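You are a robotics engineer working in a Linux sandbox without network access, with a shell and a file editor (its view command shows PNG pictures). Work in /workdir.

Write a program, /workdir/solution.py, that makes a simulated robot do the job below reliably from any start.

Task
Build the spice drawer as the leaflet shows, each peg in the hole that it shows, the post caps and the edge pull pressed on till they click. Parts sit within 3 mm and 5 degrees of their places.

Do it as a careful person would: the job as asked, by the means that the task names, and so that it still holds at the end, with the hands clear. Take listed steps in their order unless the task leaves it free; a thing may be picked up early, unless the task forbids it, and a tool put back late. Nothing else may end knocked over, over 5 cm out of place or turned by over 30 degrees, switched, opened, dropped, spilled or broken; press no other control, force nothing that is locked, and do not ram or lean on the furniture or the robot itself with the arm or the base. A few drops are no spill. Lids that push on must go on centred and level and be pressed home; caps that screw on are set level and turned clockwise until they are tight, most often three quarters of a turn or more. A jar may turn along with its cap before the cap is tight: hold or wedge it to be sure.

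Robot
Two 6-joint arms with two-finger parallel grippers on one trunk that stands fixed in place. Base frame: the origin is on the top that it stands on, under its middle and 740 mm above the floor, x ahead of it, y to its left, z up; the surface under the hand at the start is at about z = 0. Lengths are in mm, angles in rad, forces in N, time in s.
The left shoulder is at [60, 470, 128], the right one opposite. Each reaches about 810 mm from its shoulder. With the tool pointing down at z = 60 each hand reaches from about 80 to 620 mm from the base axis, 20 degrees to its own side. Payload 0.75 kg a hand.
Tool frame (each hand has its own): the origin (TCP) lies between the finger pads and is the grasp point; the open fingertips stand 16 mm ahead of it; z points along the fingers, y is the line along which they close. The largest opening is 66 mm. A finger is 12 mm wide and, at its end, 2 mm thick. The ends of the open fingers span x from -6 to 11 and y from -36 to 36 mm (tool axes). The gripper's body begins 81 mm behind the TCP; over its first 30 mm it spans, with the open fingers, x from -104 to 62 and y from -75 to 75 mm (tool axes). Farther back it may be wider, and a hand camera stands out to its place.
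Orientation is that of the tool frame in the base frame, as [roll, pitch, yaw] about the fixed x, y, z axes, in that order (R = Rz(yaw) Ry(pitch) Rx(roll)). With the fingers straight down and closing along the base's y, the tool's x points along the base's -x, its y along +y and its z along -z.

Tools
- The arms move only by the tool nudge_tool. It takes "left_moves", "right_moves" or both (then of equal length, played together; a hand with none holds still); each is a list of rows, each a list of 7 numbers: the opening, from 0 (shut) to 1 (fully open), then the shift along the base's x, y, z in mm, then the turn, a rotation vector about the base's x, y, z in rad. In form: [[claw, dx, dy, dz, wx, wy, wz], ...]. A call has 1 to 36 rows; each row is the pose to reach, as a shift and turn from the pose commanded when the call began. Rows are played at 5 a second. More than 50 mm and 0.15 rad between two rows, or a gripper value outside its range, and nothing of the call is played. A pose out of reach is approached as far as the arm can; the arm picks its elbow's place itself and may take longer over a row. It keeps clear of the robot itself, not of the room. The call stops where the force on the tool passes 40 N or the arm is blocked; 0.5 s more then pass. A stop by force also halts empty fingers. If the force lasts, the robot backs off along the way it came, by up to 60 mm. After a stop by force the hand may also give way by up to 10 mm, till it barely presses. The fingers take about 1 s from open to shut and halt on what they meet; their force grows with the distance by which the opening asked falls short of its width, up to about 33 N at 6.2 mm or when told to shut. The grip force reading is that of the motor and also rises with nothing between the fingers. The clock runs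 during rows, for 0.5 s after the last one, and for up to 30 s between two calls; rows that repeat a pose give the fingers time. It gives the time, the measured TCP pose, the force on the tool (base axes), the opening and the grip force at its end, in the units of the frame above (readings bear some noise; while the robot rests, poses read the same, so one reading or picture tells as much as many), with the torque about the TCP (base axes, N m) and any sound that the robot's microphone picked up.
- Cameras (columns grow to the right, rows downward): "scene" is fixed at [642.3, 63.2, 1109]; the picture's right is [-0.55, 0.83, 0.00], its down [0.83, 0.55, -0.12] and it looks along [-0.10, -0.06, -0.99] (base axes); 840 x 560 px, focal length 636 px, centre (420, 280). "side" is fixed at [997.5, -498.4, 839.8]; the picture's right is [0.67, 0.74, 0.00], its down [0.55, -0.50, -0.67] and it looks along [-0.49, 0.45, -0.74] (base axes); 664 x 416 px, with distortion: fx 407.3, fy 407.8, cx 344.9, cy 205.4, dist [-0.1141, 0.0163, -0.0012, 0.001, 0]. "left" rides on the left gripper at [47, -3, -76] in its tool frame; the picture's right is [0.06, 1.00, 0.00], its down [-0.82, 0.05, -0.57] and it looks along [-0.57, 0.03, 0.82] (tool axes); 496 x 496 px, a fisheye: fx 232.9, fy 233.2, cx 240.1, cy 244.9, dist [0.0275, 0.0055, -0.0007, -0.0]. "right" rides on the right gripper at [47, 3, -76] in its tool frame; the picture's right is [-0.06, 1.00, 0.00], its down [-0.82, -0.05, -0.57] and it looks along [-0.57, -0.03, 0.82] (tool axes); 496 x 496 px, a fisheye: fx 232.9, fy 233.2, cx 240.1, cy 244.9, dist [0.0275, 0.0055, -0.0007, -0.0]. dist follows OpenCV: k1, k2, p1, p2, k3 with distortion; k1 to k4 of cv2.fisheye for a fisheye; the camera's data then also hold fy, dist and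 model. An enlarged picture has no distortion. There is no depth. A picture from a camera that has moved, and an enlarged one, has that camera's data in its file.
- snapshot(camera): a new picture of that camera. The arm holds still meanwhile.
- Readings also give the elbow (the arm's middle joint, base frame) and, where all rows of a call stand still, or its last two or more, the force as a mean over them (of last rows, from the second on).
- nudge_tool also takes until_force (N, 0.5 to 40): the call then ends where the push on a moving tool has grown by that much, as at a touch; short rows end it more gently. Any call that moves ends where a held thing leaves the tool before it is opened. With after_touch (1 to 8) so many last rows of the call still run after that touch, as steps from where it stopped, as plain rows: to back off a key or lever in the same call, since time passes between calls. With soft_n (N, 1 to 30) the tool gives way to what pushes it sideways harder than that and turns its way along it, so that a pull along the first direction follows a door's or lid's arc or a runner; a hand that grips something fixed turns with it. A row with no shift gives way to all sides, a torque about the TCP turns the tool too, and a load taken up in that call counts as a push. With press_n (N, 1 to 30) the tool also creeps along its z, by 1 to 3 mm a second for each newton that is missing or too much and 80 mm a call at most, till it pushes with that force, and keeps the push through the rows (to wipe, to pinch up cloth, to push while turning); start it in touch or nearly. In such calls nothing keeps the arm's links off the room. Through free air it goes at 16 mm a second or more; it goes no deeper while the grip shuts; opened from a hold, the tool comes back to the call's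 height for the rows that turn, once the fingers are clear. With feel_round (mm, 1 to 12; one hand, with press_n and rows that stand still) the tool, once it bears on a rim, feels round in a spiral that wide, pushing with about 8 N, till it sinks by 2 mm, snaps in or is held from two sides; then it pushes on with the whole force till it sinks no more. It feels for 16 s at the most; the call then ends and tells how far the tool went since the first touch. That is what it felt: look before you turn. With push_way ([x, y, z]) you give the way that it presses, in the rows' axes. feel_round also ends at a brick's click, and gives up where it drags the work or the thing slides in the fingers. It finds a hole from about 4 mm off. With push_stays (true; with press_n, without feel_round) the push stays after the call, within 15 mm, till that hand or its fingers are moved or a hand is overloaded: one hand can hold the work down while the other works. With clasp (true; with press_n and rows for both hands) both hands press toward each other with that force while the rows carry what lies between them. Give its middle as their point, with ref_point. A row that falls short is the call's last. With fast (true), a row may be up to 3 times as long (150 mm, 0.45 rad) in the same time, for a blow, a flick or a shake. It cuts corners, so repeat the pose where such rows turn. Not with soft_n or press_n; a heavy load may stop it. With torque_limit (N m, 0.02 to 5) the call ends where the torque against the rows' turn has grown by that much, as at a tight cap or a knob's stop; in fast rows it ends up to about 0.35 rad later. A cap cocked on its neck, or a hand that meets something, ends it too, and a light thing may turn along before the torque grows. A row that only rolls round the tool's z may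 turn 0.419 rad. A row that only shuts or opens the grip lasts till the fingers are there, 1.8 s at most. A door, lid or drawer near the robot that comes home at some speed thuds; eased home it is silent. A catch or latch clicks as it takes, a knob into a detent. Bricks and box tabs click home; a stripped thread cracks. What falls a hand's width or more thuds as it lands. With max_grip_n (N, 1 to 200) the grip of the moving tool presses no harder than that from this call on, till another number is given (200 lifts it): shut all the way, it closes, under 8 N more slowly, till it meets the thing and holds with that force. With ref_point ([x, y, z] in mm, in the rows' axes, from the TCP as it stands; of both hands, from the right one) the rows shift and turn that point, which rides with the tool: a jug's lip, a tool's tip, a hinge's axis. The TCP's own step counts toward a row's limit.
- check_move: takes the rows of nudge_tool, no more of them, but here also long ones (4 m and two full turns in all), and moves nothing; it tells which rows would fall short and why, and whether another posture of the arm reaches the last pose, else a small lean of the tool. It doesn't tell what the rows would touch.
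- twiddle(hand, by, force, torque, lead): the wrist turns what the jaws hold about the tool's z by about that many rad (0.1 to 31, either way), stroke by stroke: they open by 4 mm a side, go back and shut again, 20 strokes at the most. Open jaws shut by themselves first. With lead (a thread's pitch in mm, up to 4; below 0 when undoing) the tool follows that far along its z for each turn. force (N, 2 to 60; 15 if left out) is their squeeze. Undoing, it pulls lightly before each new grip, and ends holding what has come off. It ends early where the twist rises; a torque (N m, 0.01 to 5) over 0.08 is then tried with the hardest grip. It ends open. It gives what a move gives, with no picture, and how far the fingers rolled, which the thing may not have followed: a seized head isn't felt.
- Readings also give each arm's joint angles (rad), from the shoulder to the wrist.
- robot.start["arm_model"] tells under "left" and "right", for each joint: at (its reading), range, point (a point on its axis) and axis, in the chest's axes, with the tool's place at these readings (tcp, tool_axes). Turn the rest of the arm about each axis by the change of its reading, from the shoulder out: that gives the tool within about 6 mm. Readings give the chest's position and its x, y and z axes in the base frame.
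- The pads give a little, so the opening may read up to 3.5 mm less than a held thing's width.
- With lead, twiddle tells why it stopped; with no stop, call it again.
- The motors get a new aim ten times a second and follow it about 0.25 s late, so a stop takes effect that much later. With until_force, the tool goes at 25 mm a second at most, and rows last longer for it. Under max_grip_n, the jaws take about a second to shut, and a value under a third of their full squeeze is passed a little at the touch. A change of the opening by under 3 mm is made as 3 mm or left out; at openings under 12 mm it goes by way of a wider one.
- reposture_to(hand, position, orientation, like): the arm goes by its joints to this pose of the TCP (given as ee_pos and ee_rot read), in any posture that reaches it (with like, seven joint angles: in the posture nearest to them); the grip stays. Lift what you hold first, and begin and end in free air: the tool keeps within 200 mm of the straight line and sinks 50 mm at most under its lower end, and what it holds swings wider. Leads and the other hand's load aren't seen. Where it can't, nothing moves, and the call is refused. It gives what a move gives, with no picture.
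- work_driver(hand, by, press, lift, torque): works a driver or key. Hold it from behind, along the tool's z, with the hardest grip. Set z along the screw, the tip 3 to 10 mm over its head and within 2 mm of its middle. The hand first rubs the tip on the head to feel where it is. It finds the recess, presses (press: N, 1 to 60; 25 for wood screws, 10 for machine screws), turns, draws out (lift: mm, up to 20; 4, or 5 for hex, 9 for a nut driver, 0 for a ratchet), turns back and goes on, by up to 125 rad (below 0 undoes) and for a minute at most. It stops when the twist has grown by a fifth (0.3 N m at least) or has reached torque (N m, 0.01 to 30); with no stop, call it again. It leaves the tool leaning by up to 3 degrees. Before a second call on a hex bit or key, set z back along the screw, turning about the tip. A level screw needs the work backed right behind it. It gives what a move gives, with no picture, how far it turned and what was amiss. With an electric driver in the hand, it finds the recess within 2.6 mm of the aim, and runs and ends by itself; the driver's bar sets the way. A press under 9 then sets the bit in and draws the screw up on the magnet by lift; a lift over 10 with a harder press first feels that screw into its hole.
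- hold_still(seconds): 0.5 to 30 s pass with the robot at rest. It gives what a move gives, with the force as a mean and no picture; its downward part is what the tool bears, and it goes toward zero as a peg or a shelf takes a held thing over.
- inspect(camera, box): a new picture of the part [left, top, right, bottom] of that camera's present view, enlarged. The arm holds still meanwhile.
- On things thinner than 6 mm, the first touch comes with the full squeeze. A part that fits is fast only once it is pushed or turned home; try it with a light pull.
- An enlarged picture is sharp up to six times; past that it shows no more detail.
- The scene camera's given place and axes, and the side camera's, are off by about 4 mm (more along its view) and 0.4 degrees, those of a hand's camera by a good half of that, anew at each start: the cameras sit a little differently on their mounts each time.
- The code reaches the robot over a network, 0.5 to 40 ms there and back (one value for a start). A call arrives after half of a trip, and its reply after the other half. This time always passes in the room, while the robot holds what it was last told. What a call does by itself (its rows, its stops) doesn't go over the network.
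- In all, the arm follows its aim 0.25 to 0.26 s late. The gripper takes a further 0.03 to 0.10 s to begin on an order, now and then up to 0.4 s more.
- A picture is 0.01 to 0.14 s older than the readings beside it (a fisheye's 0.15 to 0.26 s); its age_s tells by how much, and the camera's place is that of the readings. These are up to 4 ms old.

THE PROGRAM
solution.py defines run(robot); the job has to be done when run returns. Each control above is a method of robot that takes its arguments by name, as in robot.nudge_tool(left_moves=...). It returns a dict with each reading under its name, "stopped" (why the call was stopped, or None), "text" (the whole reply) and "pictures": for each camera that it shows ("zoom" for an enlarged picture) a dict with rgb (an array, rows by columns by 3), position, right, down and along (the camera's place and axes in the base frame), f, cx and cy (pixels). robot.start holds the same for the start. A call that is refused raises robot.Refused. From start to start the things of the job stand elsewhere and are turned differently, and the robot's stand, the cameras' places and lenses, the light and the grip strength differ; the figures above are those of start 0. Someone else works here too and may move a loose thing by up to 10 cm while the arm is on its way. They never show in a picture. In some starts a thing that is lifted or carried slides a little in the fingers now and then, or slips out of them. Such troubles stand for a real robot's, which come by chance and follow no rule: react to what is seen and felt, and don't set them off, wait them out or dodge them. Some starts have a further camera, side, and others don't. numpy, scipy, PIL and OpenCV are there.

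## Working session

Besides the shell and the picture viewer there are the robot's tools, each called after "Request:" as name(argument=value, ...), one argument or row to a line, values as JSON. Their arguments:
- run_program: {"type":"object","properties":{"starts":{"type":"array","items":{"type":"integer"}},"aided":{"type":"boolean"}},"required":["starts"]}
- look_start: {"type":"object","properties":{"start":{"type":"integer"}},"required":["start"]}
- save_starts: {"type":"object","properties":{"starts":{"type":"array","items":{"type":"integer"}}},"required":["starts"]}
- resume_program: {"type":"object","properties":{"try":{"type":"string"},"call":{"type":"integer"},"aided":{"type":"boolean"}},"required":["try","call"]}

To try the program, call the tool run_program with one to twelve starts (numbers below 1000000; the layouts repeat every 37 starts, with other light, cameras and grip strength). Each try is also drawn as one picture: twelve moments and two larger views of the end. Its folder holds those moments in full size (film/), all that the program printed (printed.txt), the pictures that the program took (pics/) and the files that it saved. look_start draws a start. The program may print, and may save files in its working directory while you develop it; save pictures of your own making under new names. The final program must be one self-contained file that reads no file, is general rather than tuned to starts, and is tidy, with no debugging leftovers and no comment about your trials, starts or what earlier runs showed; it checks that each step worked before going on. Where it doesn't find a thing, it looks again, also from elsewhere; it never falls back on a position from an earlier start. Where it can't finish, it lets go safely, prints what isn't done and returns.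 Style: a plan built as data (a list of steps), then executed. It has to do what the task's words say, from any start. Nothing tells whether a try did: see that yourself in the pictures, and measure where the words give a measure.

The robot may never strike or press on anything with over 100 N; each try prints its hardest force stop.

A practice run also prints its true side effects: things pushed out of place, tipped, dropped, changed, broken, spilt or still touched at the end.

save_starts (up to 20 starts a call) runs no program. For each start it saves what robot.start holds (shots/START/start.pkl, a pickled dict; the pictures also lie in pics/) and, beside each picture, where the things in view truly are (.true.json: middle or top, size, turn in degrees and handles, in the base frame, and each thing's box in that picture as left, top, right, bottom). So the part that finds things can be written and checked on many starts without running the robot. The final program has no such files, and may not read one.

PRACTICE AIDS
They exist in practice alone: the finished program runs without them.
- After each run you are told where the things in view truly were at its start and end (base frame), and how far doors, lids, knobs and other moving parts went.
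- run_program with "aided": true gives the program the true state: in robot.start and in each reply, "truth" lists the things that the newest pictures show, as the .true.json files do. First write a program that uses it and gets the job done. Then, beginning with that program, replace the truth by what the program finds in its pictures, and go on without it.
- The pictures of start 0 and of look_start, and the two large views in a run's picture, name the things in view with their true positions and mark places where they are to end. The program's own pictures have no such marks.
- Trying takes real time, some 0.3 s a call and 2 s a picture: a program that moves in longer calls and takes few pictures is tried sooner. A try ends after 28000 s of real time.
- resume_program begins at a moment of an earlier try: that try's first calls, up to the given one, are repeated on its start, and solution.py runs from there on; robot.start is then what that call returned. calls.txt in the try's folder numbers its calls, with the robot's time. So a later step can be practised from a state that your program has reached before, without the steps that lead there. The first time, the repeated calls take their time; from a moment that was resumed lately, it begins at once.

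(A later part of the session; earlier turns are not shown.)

Request:
run_program(
  starts=[53,54,55,56,57,58,59,60,61,62,63,64],
  aided=true,
)

```text
start 53: the program ran to its end; ended at 2666 s after 1751 calls; force stops 0; side effects: none; picture: runs/038_start53/film.png
truly, at the start (base frame, mm): drawer bottom middle [490.0, -52.0, 11.0], turned 89.0 degrees; corner post middle [410.0, 144.0, 52.0], turned 90.0 degrees; corner post middle [410.0, 198.0, 52.0], turned 90.0 degrees; corner post middle [410.0, 252.0, 52.0], turned 90.0 degrees; corner post middle [410.0, 306.0, 52.0], turned 90.0 degrees; jar peg middle [642.0, -37.0, 34.0], turned 166.0 degrees; jar peg middle [480.0, 198.0, 41.0], turned 90.0 degrees; jar peg middle [480.0, 252.0, 41.0], turned 90.0 degrees; jar peg middle [322.0, 183.0, 34.0], turned 52.0 degrees; short divider middle [625.0, -460.0, 36.0], turned 90.0 degrees; short divider middle [625.0, -310.0, 36.0], turned 90.0 degrees; long divider middle [572.0, -385.0, 36.0], turned 90.0 degrees; plain side panel middle [525.0, -385.0, 44.0], turned 90.0 degrees; ribbed side panel middle [477.0, -385.0, 44.0], turned 90.0 degrees; back panel middle [427.0, -385.0, 44.0], turned 90.0 degrees; oak front panel middle [372.0, -385.0, 44.0], turned 90.0 degrees
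truly, at the end (base frame, mm): drawer bottom middle [467.0, -73.0, 11.0], turned 75.0 degrees; corner post middle [395.0, 79.0, 55.0], turned -105.0 degrees; corner post middle [330.0, -169.0, 55.0], turned -15.0 degrees; corner post middle [604.0, 23.0, 55.0], turned 165.0 degrees; corner post middle [539.0, -224.0, 55.0], turned 75.0 degrees; jar peg middle [538.0, -61.0, 44.0], turned -174.0 degrees; jar peg middle [419.0, 6.0, 44.0], turned 90.0 degrees; jar peg middle [453.0, -38.0, 44.0], turned 151.0 degrees; jar peg middle [513.0, 16.0, 44.0], turned 101.0 degrees; short divider middle [485.0, -143.0, 49.0], turned 76.0 degrees; short divider middle [417.0, -125.0, 49.0], turned 75.0 degrees; long divider middle [464.0, -74.0, 49.0], turned 165.0 degrees; plain side panel middle [499.0, 51.0, 57.0], turned 165.0 degrees; ribbed side panel middle [435.0, -194.0, 57.0], turned 165.0 degrees; back panel middle [365.0, -45.0, 57.0], turned 75.0 degrees; oak front panel middle [569.0, -99.0, 57.0], turned 75.0 degrees
Trying again, as the oak front panel didn't go home.
Trying again, as the oak front panel has slid too far in the fingers.
Trying again, as the long divider didn't go home.
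Trying again, as the long divider didn't go home.
Trying again, as the fingers didn't close on the cap.
Trying again, as there is no way to get a cap to its place.
Trying again, as there is no way to get a cap to its place.
Trying again, as there is no way to get a cap to its place.
Trying again, as there is no way to get a cap to its place.
Trying again, as there is no way to get a cap to its place.
    fit_part(cell, self)
    ~~~~~~~~^^^^^^^^^^^^
  File "solution.py", line 2264, in fit_part
    arm = fetch(cell, step)
  File "solution.py", line 1947, in fetch
    raise NoWay(f"there is no way to get a {step.kind.name} to its place")
<run_path>.NoWay: there is no way to get a cap to its place

start 54: the program ran to its end; ended at 3328 s after 2207 calls; force stops 0; side effects: none; picture: runs/038_start54/film.png
truly, at the start (base frame, mm): drawer bottom middle [493.0, -23.0, 11.0], turned 97.0 degrees; corner post middle [410.0, 194.0, 52.0], turned 90.0 degrees; corner post middle [410.0, 248.0, 52.0], turned 90.0 degrees; corner post middle [410.0, 302.0, 52.0], turned 90.0 degrees; corner post middle [410.0, 356.0, 52.0], turned 90.0 degrees; jar peg middle [685.0, 110.0, 34.0], turned 117.0 degrees; jar peg middle [480.0, 248.0, 41.0], turned 90.0 degrees; jar peg middle [480.0, 302.0, 41.0], turned 90.0 degrees; jar peg middle [464.0, 476.0, 34.0], turned -92.0 degrees; short divider middle [625.0, -410.0, 36.0], turned 90.0 degrees; short divider middle [625.0, -260.0, 36.0], turned 90.0 degrees; long divider middle [572.0, -335.0, 36.0], turned 90.0 degrees; plain side panel middle [525.0, -335.0, 44.0], turned 90.0 degrees; ribbed side panel middle [477.0, -335.0, 44.0], turned 90.0 degrees; back panel middle [427.0, -335.0, 44.0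], turned 90.0 degrees; oak front panel middle [372.0, -335.0, 44.0], turned 90.0 degrees
truly, at the end (base frame, mm): drawer bottom middle [482.0, -47.0, 11.0], turned 75.0 degrees; corner post middle [343.0, -142.0, 55.0], turned -15.0 degrees; corner post middle [411.0, 105.0, 55.0], turned -105.0 degrees; corner post middle [620.0, 48.0, 55.0], turned 165.0 degrees; corner post middle [552.0, -199.0, 55.0], turned 75.0 degrees; jar peg middle [553.0, -35.0, 44.0], turned 61.0 degrees; jar peg middle [435.0, 32.0, 44.0], turned -119.0 degrees; jar peg middle [468.0, -12.0, 44.0], turned 90.0 degrees; jar peg middle [529.0, 42.0, 44.0], turned -47.0 degrees; short divider middle [430.0, -99.0, 49.0], turned 75.0 degrees; short divider middle [497.0, -118.0, 49.0], turned 75.0 degrees; long divider middle [478.0, -49.0, 49.0], turned 165.0 degrees; plain side panel middle [515.0, 77.0, 57.0], turned 165.0 degrees; ribbed side panel middle [448.0, -168.0, 57.0], turned 165.0 degrees; back panel middle [379.0, -20.0, 57.0], turned 75.0 degrees; oak front panel middle [584.0, -75.0, 57.0], turned 75.0 degrees
Trying again, as the post has slid too far in the fingers.
Trying again, as the long divider didn't go home.
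Trying again, as the fingers didn't close on the long divider.
Trying again, as the fingers didn't close on the long divider.
Trying again, as the fingers didn't close on the long divider.
Trying again, as the short divider didn't find its way in.
Trying again, as the short divider didn't find its way in.
Trying again, as the cap isn't where it was.
Trying again, as the cap didn't slip over its seat.
Trying again, as there is no way to get a edge pull to its place.
Trying again, as the edge pull slipped out of the fingers.
Trying again, as the edge pull wasn't found.
Trying again, as the edge pull wasn't found.
Trying again, as the edge pull wasn't found.
264, in fit_part
    arm = fetch(cell, step)
  File "solution.py", line 1938, in fetch
    seek(cell, step.kind, find_part)
    ~~~~^^^^^^^^^^^^^^^^^^^^^^^^^^^^
  File "solution.py", line 1625, in seek
    raise Trouble(f"the {kind.name} wasn't found")
<run_path>.Trouble: the edge pull wasn't found

start 55: the program ran to its end; ended at 2276 s after 1512 calls; force stops 0; side effects: dr cap3 is still touched; picture: runs/038_start55/film.png
truly, at the start (base frame, mm): drawer bottom middle [478.0, -45.0, 11.0], turned 88.0 degrees; corner post middle [410.0, 194.0, 52.0], turned 90.0 degrees; corner post middle [410.0, 248.0, 52.0], turned 90.0 degrees; corner post middle [410.0, 302.0, 52.0], turned 90.0 degrees; corner post middle [410.0, 356.0, 52.0], turned 90.0 degrees; jar peg middle [628.0, -83.0, 34.0], turned -65.0 degrees; jar peg middle [480.0, 248.0, 41.0], turned 90.0 degrees; jar peg middle [480.0, 302.0, 41.0], turned 90.0 degrees; jar peg middle [682.0, 263.0, 34.0], turned -118.0 degrees; short divider middle [625.0, -410.0, 36.0], turned 90.0 degrees; short divider middle [625.0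, -260.0, 36.0], turned 90.0 degrees; long divider middle [572.0, -335.0, 36.0], turned 90.0 degrees; plain side panel middle [525.0, -335.0, 44.0], turned 90.0 degrees; ribbed side panel middle [477.0, -335.0, 44.0], turned 90.0 degrees; back panel middle [427.0, -335.0, 44.0], turned 90.0 degrees; oak front panel middle [314.0, -393.0, 35.0], turned -67.0 degrees
truly, at the end (base frame, mm): drawer bottom middle [467.0, -72.0, 11.0], turned 71.0 degrees; corner post middle [406.0, 85.0, 55.0], turned -109.0 degrees; corner post middle [322.0, -160.0, 57.0], turned -19.0 degrees; corner post middle [611.0, 14.0, 55.0], turned 161.0 degrees; corner post middle [527.0, -231.0, 56.0], turned 71.0 degrees; jar peg middle [539.0, -65.0, 44.0], turned -23.0 degrees; jar peg middle [425.0, 10.0, 44.0], turned -110.0 degrees; jar peg middle [456.0, -36.0, 44.0], turned 87.0 degrees; jar peg middle [519.0, 14.0, 44.0], turned 129.0 degrees; short divider middle [413.0, -120.0, 49.0], turned 71.0 degrees; short divider middle [482.0, -142.0, 50.0], turned 74.0 degrees; long divider middle [464.0, -72.0, 49.0], turned 161.0 degrees; plain side panel middle [508.0, 50.0, 57.0], turned 161.0 degrees; ribbed side panel middle [424.0, -194.0, 62.0], turned 161.0 degrees; back panel middle [367.0, -37.0, 57.0], turned 71.0 degrees; oak front panel middle [568.0, -105.0, 57.0], turned 71.0 degrees
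Trying again, as things aren't where they were.
Trying again, as the long divider didn't go home.
Trying again, as the short divider didn't go home.
Trying again, as things aren't where they were.
Trying again, as things aren't where they were.
Trying again, as things aren't where they were.
Trying again, as the cap didn't slip over its seat.
 in cap_on
    hook_over(job, np.array([0, 0, -job.step.ledges[0]]))
    ~~~~~~~~~^^^^^^^^^^^^^^^^^^^^^^^^^^^^^^^^^^^^^^^^^^^^
  File "solution.py", line 2203, in hook_over
    raise Trouble(f"the {job.part.kind.name} didn't slip over its seat")
<run_path>.Trouble: the cap didn't slip over its seat

start 56: the program ran to its end; ended at 139 s after 98 calls; force stops 0; side effects: none; picture: runs/038_start56/film.png
truly, at the start (base frame, mm): drawer bottom middle [498.0, -59.0, 11.0], turned 86.0 degrees; corner post middle [410.0, 144.0, 52.0], turned 90.0 degrees; corner post middle [410.0, 198.0, 52.0], turned 90.0 degrees; corner post middle [410.0, 252.0, 52.0], turned 90.0 degrees; corner post middle [410.0, 306.0, 52.0], turned 90.0 degrees; jar peg middle [334.0, 264.0, 34.0], turned -151.0 degrees; jar peg middle [480.0, 198.0, 41.0], turned 90.0 degrees; jar peg middle [480.0, 252.0, 41.0], turned 90.0 degrees; jar peg middle [663.0, 55.0, 34.0], turned 154.0 degrees; short divider middle [625.0, -460.0, 36.0], turned 90.0 degrees; short divider middle [625.0, -310.0, 36.0], turned 90.0 degrees; long divider middle [572.0, -385.0, 36.0], turned 90.0 degrees; plain side panel middle [525.0, -385.0, 44.0], turned 90.0 degrees; ribbed side panel middle [477.0, -385.0, 44.0], turned 90.0 degrees; back panel middle [427.0, -385.0, 44.0], turned 90.0 degrees; oak front panel middle [372.0, -385.0,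 44.0], turned 90.0 degrees
truly, at the end (base frame, mm): drawer bottom middle [498.0, -59.0, 11.0], turned 86.0 degrees; corner post middle [410.0, 144.0, 52.0], turned 90.0 degrees; corner post middle [410.0, 198.0, 52.0], turned 90.0 degrees; corner post middle [410.0, 252.0, 52.0], turned 90.0 degrees; corner post middle [410.0, 306.0, 52.0], turned 90.0 degrees; jar peg middle [334.0, 264.0, 34.0], turned -151.0 degrees; jar peg middle [480.0, 198.0, 41.0], turned 90.0 degrees; jar peg middle [480.0, 252.0, 41.0], turned 90.0 degrees; jar peg middle [663.0, 55.0, 34.0], turned 154.0 degrees; short divider middle [625.0, -460.0, 36.0], turned 90.0 degrees; short divider middle [625.0, -310.0, 36.0], turned 90.0 degrees; long divider middle [572.0, -385.0, 36.0], turned 90.0 degrees; plain side panel middle [525.0, -385.0, 44.0], turned 90.0 degrees; ribbed side panel middle [477.0, -385.0, 44.0], turned 90.0 degrees; back panel middle [427.0, -385.0, 44.0], turned 90.0 degrees; oak front panel middle [372.0, -385.0, 44.0], turned 90.0 degrees
,holes=holes,next=0)
                            ~~~~~~~~~~^^^^^^
  File "solution.py", line 2430, in take_stock
    return seek(cell, LEAFLET_KIND, read_leaflet)
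  File "solution.py", line 1625, in seek
    raise Trouble(f"the {kind.name} wasn't found")
<run_path>.Trouble: the leaflet wasn't found

start 57: the program ran to its end; ended at 3168 s after 2119 calls; force stops 0; side effects: none; picture: runs/038_start57/film.png
truly, at the start (base frame, mm): drawer bottom middle [532.0, -59.0, 11.0], turned 81.0 degrees; corner post middle [410.0, 144.0, 52.0], turned 90.0 degrees; corner post middle [410.0, 198.0, 52.0], turned 90.0 degrees; corner post middle [410.0, 252.0, 52.0], turned 90.0 degrees; corner post middle [410.0, 306.0, 52.0], turned 90.0 degrees; jar peg middle [528.0, 427.0, 34.0], turned -108.0 degrees; jar peg middle [480.0, 198.0, 41.0], turned 90.0 degrees; jar peg middle [480.0, 252.0, 41.0], turned 90.0 degrees; jar peg middle [338.0, 241.0, 34.0], turned -131.0 degrees; short divider middle [625.0, -460.0, 36.0], turned 90.0 degrees; short divider middle [625.0, -310.0, 36.0], turned 90.0 degrees; long divider middle [572.0, -385.0, 36.0], turned 90.0 degrees; plain side panel middle [525.0, -385.0, 44.0], turned 90.0 degrees; ribbed side panel middle [477.0, -385.0, 44.0], turned 90.0 degrees; back panel middle [427.0, -385.0, 44.0], turned 90.0 degrees; oak front panel middle [211.0, -445.0, 35.0], turned 112.0 degrees
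truly, at the end (base frame, mm): drawer bottom middle [513.0, -59.0, 11.0], turned 73.0 degrees; corner post middle [447.0, 95.0, 55.0], turned -107.0 degrees; corner post middle [372.0, -150.0, 55.0], turned -17.0 degrees; corner post middle [653.0, 32.0, 55.0], turned 164.0 degrees; corner post middle [587.0, -220.0, 69.0], turned 76.0 degrees; jar peg middle [585.0, -49.0, 44.0], turned -134.0 degrees; jar peg middle [469.0, 21.0, 44.0], turned 129.0 degrees; jar peg middle [501.0, -24.0, 44.0], turned 147.0 degrees; jar peg middle [563.0, 28.0, 44.0], turned 153.0 degrees; short divider middle [529.0, -131.0, 49.0], turned 73.0 degrees; short divider middle [462.0, -111.0, 49.0], turned 73.0 degrees; long divider middle [511.0, -61.0, 49.0], turned 163.0 degrees; plain side panel middle [550.0, 63.0, 57.0], turned 163.0 degrees; ribbed side panel middle [478.0, -180.0, 57.0], turned 163.0 degrees; back panel middle [412.0, -28.0, 57.0], turned 73.0 degrees; oak front panel middle [618.0, -91.0, 57.0], turned 75.0 degrees
Trying again, as the arms met something as they slid the drawer.
Trying again, as the arms met something as they slid the drawer.
Trying again, as the arms met something as they slid the drawer.
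Trying again, as there is no way to get a cap to its place.
Trying again, as the arms met something as they slid the drawer.
Trying again, as the edge pull slipped out of the fingers.
Trying again, as the edge pull wasn't found.
Trying again, as the arms met something as they slid the drawer.
Trying again, as there is no way to get a edge pull to its place.
Trying again, as there is no way to get a edge pull to its place.
t_part(cell, self)
    ~~~~~~~~^^^^^^^^^^^^
  File "solution.py", line 2264, in fit_part
    arm = fetch(cell, step)
  File "solution.py", line 1947, in fetch
    raise NoWay(f"there is no way to get a {step.kind.name} to its place")
<run_path>.NoWay: there is no way to get a edge pull to its place

start 58: the program ran to its end; ended at 647 s after 432 calls; force stops 0; side effects: none; picture: runs/038_start58/film.png
truly, at the start (base frame, mm): drawer bottom middle [453.0, -67.0, 11.0], turned 84.0 degrees; corner post middle [350.0, 155.0, 52.0], turned 89.0 degrees; corner post middle [350.0, 209.0, 52.0], turned 89.0 degrees; corner post middle [351.0, 263.0, 52.0], turned 89.0 degrees; corner post middle [352.0, 317.0, 52.0], turned 89.0 degrees; jar peg middle [617.0, 71.0, 34.0], turned 175.0 degrees; jar peg middle [420.0, 207.0, 41.0], turned 89.0 degrees; jar peg middle [421.0, 261.0, 41.0], turned 89.0 degrees; jar peg middle [175.0, 171.0, 34.0], turned 133.0 degrees; short divider middle [575.0, -460.0, 36.0], turned 90.0 degrees; short divider middle [575.0, -310.0, 36.0], turned 90.0 degrees; long divider middle [522.0, -385.0, 36.0], turned 90.0 degrees; plain side panel middle [475.0, -385.0, 44.0], turned 90.0 degrees; ribbed side panel middle [427.0, -385.0, 44.0], turned 90.0 degrees; back panel middle [377.0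, -385.0, 44.0], turned 90.0 degrees; oak front panel middle [322.0, -385.0, 44.0], turned 90.0 degrees
truly, at the end (base frame, mm): drawer bottom middle [427.0, -78.0, 11.0], turned 86.0 degrees; corner post middle [350.0, 155.0, 52.0], turned 89.0 degrees; corner post middle [350.0, 209.0, 52.0], turned 89.0 degrees; corner post middle [351.0, 263.0, 52.0], turned 89.0 degrees; corner post middle [352.0, 317.0, 52.0], turned 89.0 degrees; jar peg middle [455.0, 18.0, 44.0], turned 98.0 degrees; jar peg middle [365.0, -10.0, 44.0], turned -53.0 degrees; jar peg middle [406.0, -47.0, 44.0], turned -150.0 degrees; jar peg middle [175.0, 171.0, 34.0], turned 133.0 degrees; short divider middle [575.0, -460.0, 36.0], turned 90.0 degrees; short divider middle [575.0, -310.0, 36.0], turned 90.0 degrees; long divider middle [522.0, -385.0, 36.0], turned 90.0 degrees; plain side panel middle [475.0, -385.0, 44.0], turned 90.0 degrees; ribbed side panel middle [427.0, -385.0, 44.0], turned 90.0 degrees; back panel middle [377.0, -385.0, 44.0], turned 90.0 degrees; oak front panel middle [322.0, -385.0, 44.0], turned 90.0 degrees
Trying again, as the peg didn't stay in its place.
Trying again, as there is no way to get a peg to its place.
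Trying again, as there is no way to get a peg to its place.
Trying again, as there is no way to get a peg to its place.
Trying again, as there is no way to get a peg to its place.
Trying again, as there is no way to get a peg to its place.
    fit_part(cell, self)
    ~~~~~~~~^^^^^^^^^^^^
  File "solution.py", line 2264, in fit_part
    arm = fetch(cell, step)
  File "solution.py", line 1947, in fetch
    raise NoWay(f"there is no way to get a {step.kind.name} to its place")
<run_path>.NoWay: there is no way to get a peg to its place

start 59: the program ran to its end; ended at 1095 s after 717 calls; force stops 0; side effects: none; picture: runs/038_start59/film.png
truly, at the start (base frame, mm): drawer bottom middle [452.0, -69.0, 11.0], turned 91.0 degrees; corner post middle [360.0, 144.0, 52.0], turned 90.0 degrees; corner post middle [360.0, 198.0, 52.0], turned 90.0 degrees; corner post middle [360.0, 252.0, 52.0], turned 90.0 degrees; corner post middle [360.0, 306.0, 52.0], turned 90.0 degrees; jar peg middle [385.0, 376.0, 34.0], turned -98.0 degrees; jar peg middle [430.0, 198.0, 41.0], turned 90.0 degrees; jar peg middle [430.0, 252.0, 41.0], turned 90.0 degrees; jar peg middle [288.0, 399.0, 34.0], turned 14.0 degrees; short divider middle [575.0, -460.0, 36.0], turned 90.0 degrees; short divider middle [575.0, -310.0, 36.0], turned 90.0 degrees; long divider middle [522.0, -385.0, 36.0], turned 90.0 degrees; plain side panel middle [475.0, -385.0, 44.0], turned 90.0 degrees; ribbed side panel middle [427.0, -385.0, 44.0], turned 90.0 degrees; back panel middle [377.0, -385.0, 44.0], turned 90.0 degrees; oak front panel middle [197.0, -428.0, 35.0], turned -73.0 degrees
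truly, at the end (base frame, mm): drawer bottom middle [442.0, -66.0, 11.0], turned 81.0 degrees; corner post middle [529.0, -210.0, 55.0], turned 81.0 degrees; corner post middle [356.0, 77.0, 55.0], turned -99.0 degrees; corner post middle [315.0, -176.0, 55.0], turned -9.0 degrees; corner post middle [570.0, 43.0, 55.0], turned 171.0 degrees; jar peg middle [512.0, -47.0, 44.0], turned -17.0 degrees; jar peg middle [388.0, 8.0, 44.0], turned -114.0 degrees; jar peg middle [425.0, -33.0, 44.0], turned 111.0 degrees; jar peg middle [480.0, 27.0, 44.0], turned 80.0 degrees; short divider middle [575.0, -460.0, 36.0], turned 90.0 degrees; short divider middle [575.0, -310.0, 36.0], turned 90.0 degrees; long divider middle [522.0, -385.0, 36.0], turned 90.0 degrees; plain side panel middle [463.0, 60.0, 57.0], turned 171.0 degrees; ribbed side panel middle [422.0, -190.0, 57.0], turned 171.0 degrees; back panel middle [377.0, -385.0, 44.0], turned 90.0 degrees; oak front panel middle [197.0, -428.0, 35.0], turned -73.0 degrees
Trying again, as the oak front panel stands the other way round.
Trying again, as the fingers didn't close on the oak front panel.
Trying again, as no clear way for the right arm.
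Trying again, as nudge_tool was refused: row 8 steps farther than a row can; nothing moved.
Trying again, as nudge_tool was refused: row 8 steps farther than a row can; nothing moved.
]
              ~~~~~~~~~^^^^^^^^^^^^^^^^^^^^^^^^^^^^^^^^^^^^^^^^^^^^^^^^^^^^^^^^^^^^^^^^^^^^^^^^^^^^^
  File "solution.py", line 1106, in call
    raise Trouble(f"{name} was refused: {refusal}") from None
<run_path>.Trouble: nudge_tool was refused: row 8 steps farther than a row can; nothing moved

start 60: the program ran to its end; ended at 3143 s after 2111 calls; force stops 0; side effects: none; picture: runs/038_start60/film.png
truly, at the start (base frame, mm): drawer bottom middle [477.0, -12.0, 11.0], turned 94.0 degrees; corner post middle [405.0, 199.0, 52.0], turned 90.0 degrees; corner post middle [406.0, 253.0, 52.0], turned 90.0 degrees; corner post middle [406.0, 307.0, 52.0], turned 90.0 degrees; corner post middle [407.0, 361.0, 52.0], turned 90.0 degrees; jar peg middle [585.0, 490.0, 34.0], turned -168.0 degrees; jar peg middle [476.0, 252.0, 41.0], turned 89.0 degrees; jar peg middle [476.0, 306.0, 41.0], turned 89.0 degrees; jar peg middle [636.0, 23.0, 34.0], turned 56.0 degrees; short divider middle [625.0, -410.0, 36.0], turned 90.0 degrees; short divider middle [625.0, -260.0, 36.0], turned 90.0 degrees; long divider middle [572.0, -335.0, 36.0], turned 90.0 degrees; plain side panel middle [525.0, -335.0, 44.0], turned 90.0 degrees; ribbed side panel middle [478.0, -335.0, 44.0], turned 90.0 degrees; back panel middle [428.0, -335.0, 44.0], turned 90.0 degrees; oak front panel middle [250.0, -367.0, 35.0], turned -58.0 degrees
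truly, at the end (base frame, mm): drawer bottom middle [471.0, -13.0, 11.0], turned 69.0 degrees; corner post middle [324.0, -93.0, 55.0], turned -21.0 degrees; corner post middle [525.0, -172.0, 55.0], turned 69.0 degrees; corner post middle [416.0, 146.0, 55.0], turned -111.0 degrees; corner post middle [618.0, 67.0, 55.0], turned 159.0 degrees; jar peg middle [527.0, 70.0, 44.0], turned 170.0 degrees; jar peg middle [433.0, 70.0, 44.0], turned -141.0 degrees; jar peg middle [461.0, 23.0, 44.0], turned 99.0 degrees; jar peg middle [543.0, -9.0, 44.0], turned -8.0 degrees; short divider middle [414.0, -60.0, 49.0], turned 69.0 degrees; short divider middle [480.0, -85.0, 49.0], turned 69.0 degrees; long divider middle [467.0, -14.0, 49.0], turned 159.0 degrees; plain side panel middle [517.0, 106.0, 57.0], turned 159.0 degrees; ribbed side panel middle [425.0, -130.0, 57.0], turned 159.0 degrees; back panel middle [372.0, 25.0, 57.0], turned 69.0 degrees; oak front panel middle [569.0, -51.0, 57.0], turned 69.0 degrees
Trying again, as the oak front panel stands the other way round.
Trying again, as the fingers didn't close on the back panel.
Trying again, as the long divider didn't go home.
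Trying again, as the long divider didn't go home.
Trying again, as the long divider didn't go home.
Trying again, as the long divider didn't go home.
Trying again, as the long divider didn't go home.
Trying again, as the fingers didn't close on the cap.
Trying again, as the edge pull slipped out of the fingers.
Trying again, as there is no way to get a edge pull to its place.
Trying again, as there is no way to get a edge pull to its place.
Trying again, as there is no way to get a edge pull to its place.
Trying again, as there is no way to get a edge pull to its place.
t_part(cell, self)
    ~~~~~~~~^^^^^^^^^^^^
  File "solution.py", line 2264, in fit_part
    arm = fetch(cell, step)
  File "solution.py", line 1947, in fetch
    raise NoWay(f"there is no way to get a {step.kind.name} to its place")
<run_path>.NoWay: there is no way to get a edge pull to its place

start 61: the program ran to its end; ended at 2050 s after 1320 calls; force stops 0; side effects: none; picture: runs/038_start61/film.png
truly, at the start (base frame, mm): drawer bottom middle [487.0, -64.0, 11.0], turned 95.0 degrees; corner post middle [410.0, 144.0, 52.0], turned 90.0 degrees; corner post middle [410.0, 198.0, 52.0], turned 90.0 degrees; corner post middle [410.0, 252.0, 52.0], turned 90.0 degrees; corner post middle [410.0, 306.0, 52.0], turned 90.0 degrees; jar peg middle [222.0, 248.0, 34.0], turned 150.0 degrees; jar peg middle [480.0, 198.0, 41.0], turned 90.0 degrees; jar peg middle [480.0, 252.0, 41.0], turned 90.0 degrees; jar peg middle [661.0, 380.0, 34.0], turned -41.0 degrees; short divider middle [625.0, -460.0, 36.0], turned 90.0 degrees; short divider middle [625.0, -310.0, 36.0], turned 90.0 degrees; long divider middle [572.0, -385.0, 36.0], turned 90.0 degrees; plain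 side panel middle [525.0, -385.0, 44.0], turned 90.0 degrees; ribbed side panel middle [477.0, -385.0, 44.0], turned 90.0 degrees; back panel middle [427.0, -385.0, 44.0], turned 90.0 degrees; oak front panel middle [372.0, -385.0, 44.0], turned 90.0 degrees
truly, at the end (base frame, mm): drawer bottom middle [456.0, -64.0, 11.0], turned 81.0 degrees; corner post middle [370.0, 80.0, 55.0], turned -99.0 degrees; corner post middle [329.0, -173.0, 55.0], turned -9.0 degrees; corner post middle [583.0, 45.0, 55.0], turned 171.0 degrees; corner post middle [542.0, -208.0, 55.0], turned 81.0 degrees; jar peg middle [494.0, 29.0, 44.0], turned -130.0 degrees; jar peg middle [401.0, 10.0, 44.0], turned 108.0 degrees; jar peg middle [439.0, -31.0, 44.0], turned 95.0 degrees; jar peg middle [526.0, -45.0, 44.0], turned -36.0 degrees; short divider middle [625.0, -460.0, 36.0], turned 90.0 degrees; short divider middle [624.0, -310.0, 36.0], turned 90.0 degrees; long divider middle [525.0, -388.0, 28.0], turned 102.0 degrees; plain side panel middle [477.0, 62.0, 57.0], turned 171.0 degrees; ribbed side panel middle [435.0, -188.0, 57.0], turned 171.0 degrees; back panel middle [352.0, -46.0, 57.0], turned 81.0 degrees; oak front panel middle [560.0, -81.0, 57.0], turned 81.0 degrees
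Trying again, as the oak front panel didn't go home.
Trying again, as the oak front panel has slid too far in the fingers.
Trying again, as the right arm met something.
Trying again, as there is no way to get a long divider to its place.
Trying again, as there is no way to get a long divider to its place.
Trying again, as there is no way to get a long divider to its place.
Trying again, as there is no way to get a long divider to its place.
art(cell, self)
    ~~~~~~~~^^^^^^^^^^^^
  File "solution.py", line 2264, in fit_part
    arm = fetch(cell, step)
  File "solution.py", line 1947, in fetch
    raise NoWay(f"there is no way to get a {step.kind.name} to its place")
<run_path>.NoWay: there is no way to get a long divider to its place

start 62: the program ran to its end; ended at 3295 s after 2268 calls; force stops 0; side effects: none; picture: runs/038_start62/film.png
truly, at the start (base frame, mm): drawer bottom middle [461.0, -82.0, 11.0], turned 86.0 degrees; corner post middle [360.0, 144.0, 52.0], turned 90.0 degrees; corner post middle [360.0, 198.0, 52.0], turned 90.0 degrees; corner post middle [360.0, 252.0, 52.0], turned 90.0 degrees; corner post middle [360.0, 306.0, 52.0], turned 90.0 degrees; jar peg middle [528.0, 92.0, 34.0], turned -85.0 degrees; jar peg middle [430.0, 198.0, 41.0], turned 90.0 degrees; jar peg middle [430.0, 252.0, 41.0], turned 90.0 degrees; jar peg middle [200.0, 325.0, 34.0], turned 163.0 degrees; short divider middle [575.0, -460.0, 36.0], turned 90.0 degrees; short divider middle [575.0, -310.0, 36.0], turned 90.0 degrees; long divider middle [522.0, -385.0, 36.0], turned 90.0 degrees; plain side panel middle [475.0, -385.0, 44.0], turned 90.0 degrees; ribbed side panel middle [427.0, -385.0, 44.0], turned 90.0 degrees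; back panel middle [377.0, -385.0, 44.0], turned 90.0 degrees; oak front panel middle [322.0, -385.0, 44.0], turned 90.0 degrees
truly, at the end (base frame, mm): drawer bottom middle [442.0, -84.0, 11.0], turned 83.0 degrees; corner post middle [318.0, -197.0, 55.0], turned -7.0 degrees; corner post middle [351.0, 57.0, 55.0], turned -97.0 degrees; corner post middle [565.0, 29.0, 55.0], turned 174.0 degrees; corner post middle [533.0, -225.0, 55.0], turned 82.0 degrees; jar peg middle [511.0, -62.0, 44.0], turned -44.0 degrees; jar peg middle [384.0, -12.0, 44.0], turned -83.0 degrees; jar peg middle [423.0, -51.0, 44.0], turned -174.0 degrees; jar peg middle [476.0, 10.0, 44.0], turned -115.0 degrees; short divider middle [399.0, -142.0, 49.0], turned 83.0 degrees; short divider middle [469.0, -152.0, 49.0], turned 83.0 degrees; long divider middle [440.0, -86.0, 49.0], turned 172.0 degrees; plain side panel middle [458.0, 43.0, 57.0], turned 173.0 degrees; ribbed side panel middle [426.0, -209.0, 57.0], turned 172.0 degrees; back panel middle [337.0, -70.0, 57.0], turned 83.0 degrees; oak front panel middle [546.0, -98.0, 57.0], turned 83.0 degrees
Trying again, as the post didn't find its hole.
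Trying again, as the post didn't find its hole.
Trying again, as the post didn't find its hole.
Trying again, as the post didn't find its hole.
Trying again, as the post didn't find its hole.
Trying again, as the ribbed side panel didn't go home.
Trying again, as the oak front panel didn't go home.
Trying again, as the fingers didn't close on the cap.
Trying again, as the cap didn't slip over its seat.
Trying again, as the cap didn't slip over its seat.
Trying again, as there is no way to get a cap to its place.
Trying again, as there is no way to get a cap to its place.
Trying again, as there is no way to get a cap to its place.
Trying again, as there is no way to get a cap to its place.
Trying again, as there is no way to get a cap to its place.
    fit_part(cell, self)
    ~~~~~~~~^^^^^^^^^^^^
  File "solution.py", line 2264, in fit_part
    arm = fetch(cell, step)
  File "solution.py", line 1947, in fetch
    raise NoWay(f"there is no way to get a {step.kind.name} to its place")
<run_path>.NoWay: there is no way to get a cap to its place

start 63: the program ran to its end; ended at 1452 s after 956 calls; force stops 0; side effects: none; picture: runs/038_start63/film.png
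truly, at the start (base frame, mm): drawer bottom middle [538.0, -14.0, 11.0], turned 86.0 degrees; corner post middle [410.0, 194.0, 52.0], turned 90.0 degrees; corner post middle [410.0, 248.0, 52.0], turned 90.0 degrees; corner post middle [410.0, 302.0, 52.0], turned 90.0 degrees; corner post middle [410.0, 356.0, 52.0], turned 90.0 degrees; jar peg middle [429.0, 438.0, 34.0], turned -106.0 degrees; jar peg middle [480.0, 248.0, 41.0], turned 90.0 degrees; jar peg middle [480.0, 302.0, 41.0], turned 90.0 degrees; jar peg middle [289.0, 277.0, 34.0], turned 110.0 degrees; short divider middle [625.0, -410.0, 36.0], turned 90.0 degrees; short divider middle [625.0, -260.0, 36.0], turned 90.0 degrees; long divider middle [572.0, -335.0, 36.0], turned 90.0 degrees; plain side panel middle [525.0, -335.0, 44.0], turned 90.0 degrees; ribbed side panel middle [477.0, -335.0, 44.0], turned 90.0 degrees; back panel middle [427.0, -335.0, 44.0], turned 90.0 degrees; oak front panel middle [372.0, -335.0, 44.0], turned 90.0 degrees
truly, at the end (base frame, mm): drawer bottom middle [515.0, -20.0, 11.0], turned 71.0 degrees; corner post middle [454.0, 136.0, 55.0], turned -109.0 degrees; corner post middle [576.0, -176.0, 55.0], turned 71.0 degrees; corner post middle [372.0, -106.0, 55.0], turned -19.0 degrees; corner post middle [659.0, 67.0, 55.0], turned 161.0 degrees; jar peg middle [587.0, -13.0, 44.0], turned -51.0 degrees; jar peg middle [474.0, 62.0, 44.0], turned -80.0 degrees; jar peg middle [504.0, 16.0, 44.0], turned 161.0 degrees; jar peg middle [568.0, 66.0, 44.0], turned 134.0 degrees; short divider middle [605.0, -409.0, 36.0], turned 90.0 degrees; short divider middle [609.0, -260.0, 36.0], turned 90.0 degrees; long divider middle [553.0, -334.0, 36.0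], turned 90.0 degrees; plain side panel middle [556.0, 102.0, 57.0], turned 161.0 degrees; ribbed side panel middle [474.0, -138.0, 57.0], turned 161.0 degrees; back panel middle [413.0, -335.0, 44.0], turned 90.0 degrees; oak front panel middle [616.0, -54.0, 57.0], turned 71.0 degrees
Trying again, as the fingers didn't close on the back panel.
Trying again, as the fingers didn't close on the back panel.
Trying again, as the fingers didn't close on the back panel.
Trying again, as the fingers didn't close on the back panel.
Trying again, as the fingers didn't close on the back panel.
^^^^^^
  File "solution.py", line 1867, in pick_up
    close_on(grip.arm, part, grip)
    ~~~~~~~~^^^^^^^^^^^^^^^^^^^^^^
  File "solution.py", line 1834, in close_on
    raise Trouble(f"the fingers didn't close on the {part.kind.name}")
<run_path>.Trouble: the fingers didn't close on the back panel

start 64: the program ran to its end; ended at 2153 s after 1457 calls; force stops 0; side effects: dr divider is still touched; picture: runs/038_start64/film.png
truly, at the start (base frame, mm): drawer bottom middle [525.0, 48.0, 11.0], turned 87.0 degrees; corner post middle [410.0, 244.0, 52.0], turned 90.0 degrees; corner post middle [410.0, 298.0, 52.0], turned 90.0 degrees; corner post middle [410.0, 352.0, 52.0], turned 90.0 degrees; corner post middle [410.0, 406.0, 52.0], turned 90.0 degrees; jar peg middle [386.0, 502.0, 34.0], turned 24.0 degrees; jar peg middle [480.0, 298.0, 41.0], turned 90.0 degrees; jar peg middle [480.0, 352.0, 41.0], turned 90.0 degrees; jar peg middle [573.0, 475.0, 34.0], turned 61.0 degrees; short divider middle [625.0, -360.0, 36.0], turned 90.0 degrees; short divider middle [625.0, -210.0, 36.0], turned 90.0 degrees; long divider middle [572.0, -285.0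, 36.0], turned 90.0 degrees; plain side panel middle [525.0, -285.0, 44.0], turned 90.0 degrees; ribbed side panel middle [478.0, -285.0, 44.0], turned 90.0 degrees; back panel middle [428.0, -285.0, 44.0], turned 90.0 degrees; oak front panel middle [267.0, -362.0, 35.0], turned 72.0 degrees
truly, at the end (base frame, mm): drawer bottom middle [503.0, 23.0, 11.0], turned 66.0 degrees; corner post middle [349.0, -49.0, 56.0], turned -24.0 degrees; corner post middle [551.0, -139.0, 57.0], turned 66.0 degrees; corner post middle [455.0, 185.0, 56.0], turned -114.0 degrees; corner post middle [656.0, 94.0, 57.0], turned 156.0 degrees; jar peg middle [563.0, 104.0, 44.0], turned 61.0 degrees; jar peg middle [469.0, 109.0, 44.0], turned -130.0 degrees; jar peg middle [495.0, 60.0, 44.0], turned -40.0 degrees; jar peg middle [575.0, 23.0, 44.0], turned 69.0 degrees; short divider middle [625.0, -360.0, 36.0], turned 90.0 degrees; short divider middle [625.0, -210.0, 36.0], turned 90.0 degrees; long divider middle [500.0, 22.0, 130.0], turned 156.0 degrees; plain side panel middle [556.0, 140.0, 57.0], turned 156.0 degrees; ribbed side panel middle [451.0, -92.0, 57.0], turned 156.0 degrees; back panel middle [404.0, 67.0, 58.0], turned 66.0 degrees; oak front panel middle [602.0, -22.0, 58.0], turned 66.0 degrees
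Trying again, as the oak front panel didn't go home.
Trying again, as the long divider didn't go home.
Trying again, as the long divider didn't go home.
Trying again, as the long divider didn't go home.
Trying again, as the long divider didn't go home.
Trying again, as the long divider didn't go home.
solution.py", line 1528, in from_hands
    return self.fit_views(pairs, free, used, offsets)  #dev
           ~~~~~~~~~~~~~~^^^^^^^^^^^^^^^^^^^^^^^^^^^^
  File "solution.py", line 1545, in fit_views
    raise Trouble("things aren't where they were")
<run_path>.Trouble: things aren't where they were
```

```bash
cd /workdir; ls; ls runs | tail -15; wc -l src/*.py; cat bd.sh; cat f.sh; cat lg.sh
```

```text
__pycache__
b.sh
bd.sh
be.sh
dev.py
dims.py
exp
f.sh
last
lg.sh
mont.py
pics
py
rp.py
runs
see.py
shots
solution.py
src
src_027
src_033
src_035
src_036
src_037
start0
sub.py
v
036_start51
036_start52
037_start52
038_start53
038_start54
038_start55
038_start56
038_start57
038_start58
038_start59
038_start60
038_start61
038_start62
038_start63
038_start64
   251 src/arm.py
    98 src/cam.py
   173 src/carry.py
   249 src/cell.py
    75 src/devhooks.py
   125 src/find.py
   223 src/fit.py
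   161 src/geo.py
   114 src/kinds.py
   117 src/main.py
   151 src/plan.py
   210 src/shapes.py
   223 src/survey.py
   401 src/work.py
  2571 total
#!/bin/bash
# dev build: bd.sh RUNFILE [RESUME_PKL] [LAST]
cd /workdir; { cat src/{geo,cam,shapes,fit,find,kinds,plan,arm,cell,survey,carry,work,main,devhooks}.py; echo "RESUME='$2'; LAST=${3:-99}"; cat exp/$1.py; } > solution.py; python3 -m py_compile solution.py
#!/bin/bash
sed -n "/^STEP $2 /,/^== checkpoint/p" /workdir/runs/$1/log.txt | grep -v "above\|fit scene\|follow\|   miss" | sed -E 's/ +/ /g; s/\[ /[/g; s/\. / /g; s/\.\]/]/g; s/ \]/]/g' | cut -c1-${3:-170}
#!/bin/bash
# lg.sh RUN STEP : compact log of one step
sed -n "/^STEP $2 /,/^== checkpoint/p" /workdir/runs/$1/log.txt | grep -v "above\|fit scene\|  board \|   miss" | sed -E 's/ err\[[^]]*\]//g; s/ +/ /g; s/\[ /[/g; s/\. /  /g; s/ +/ /g' | cut -c1-${3:-170}
```

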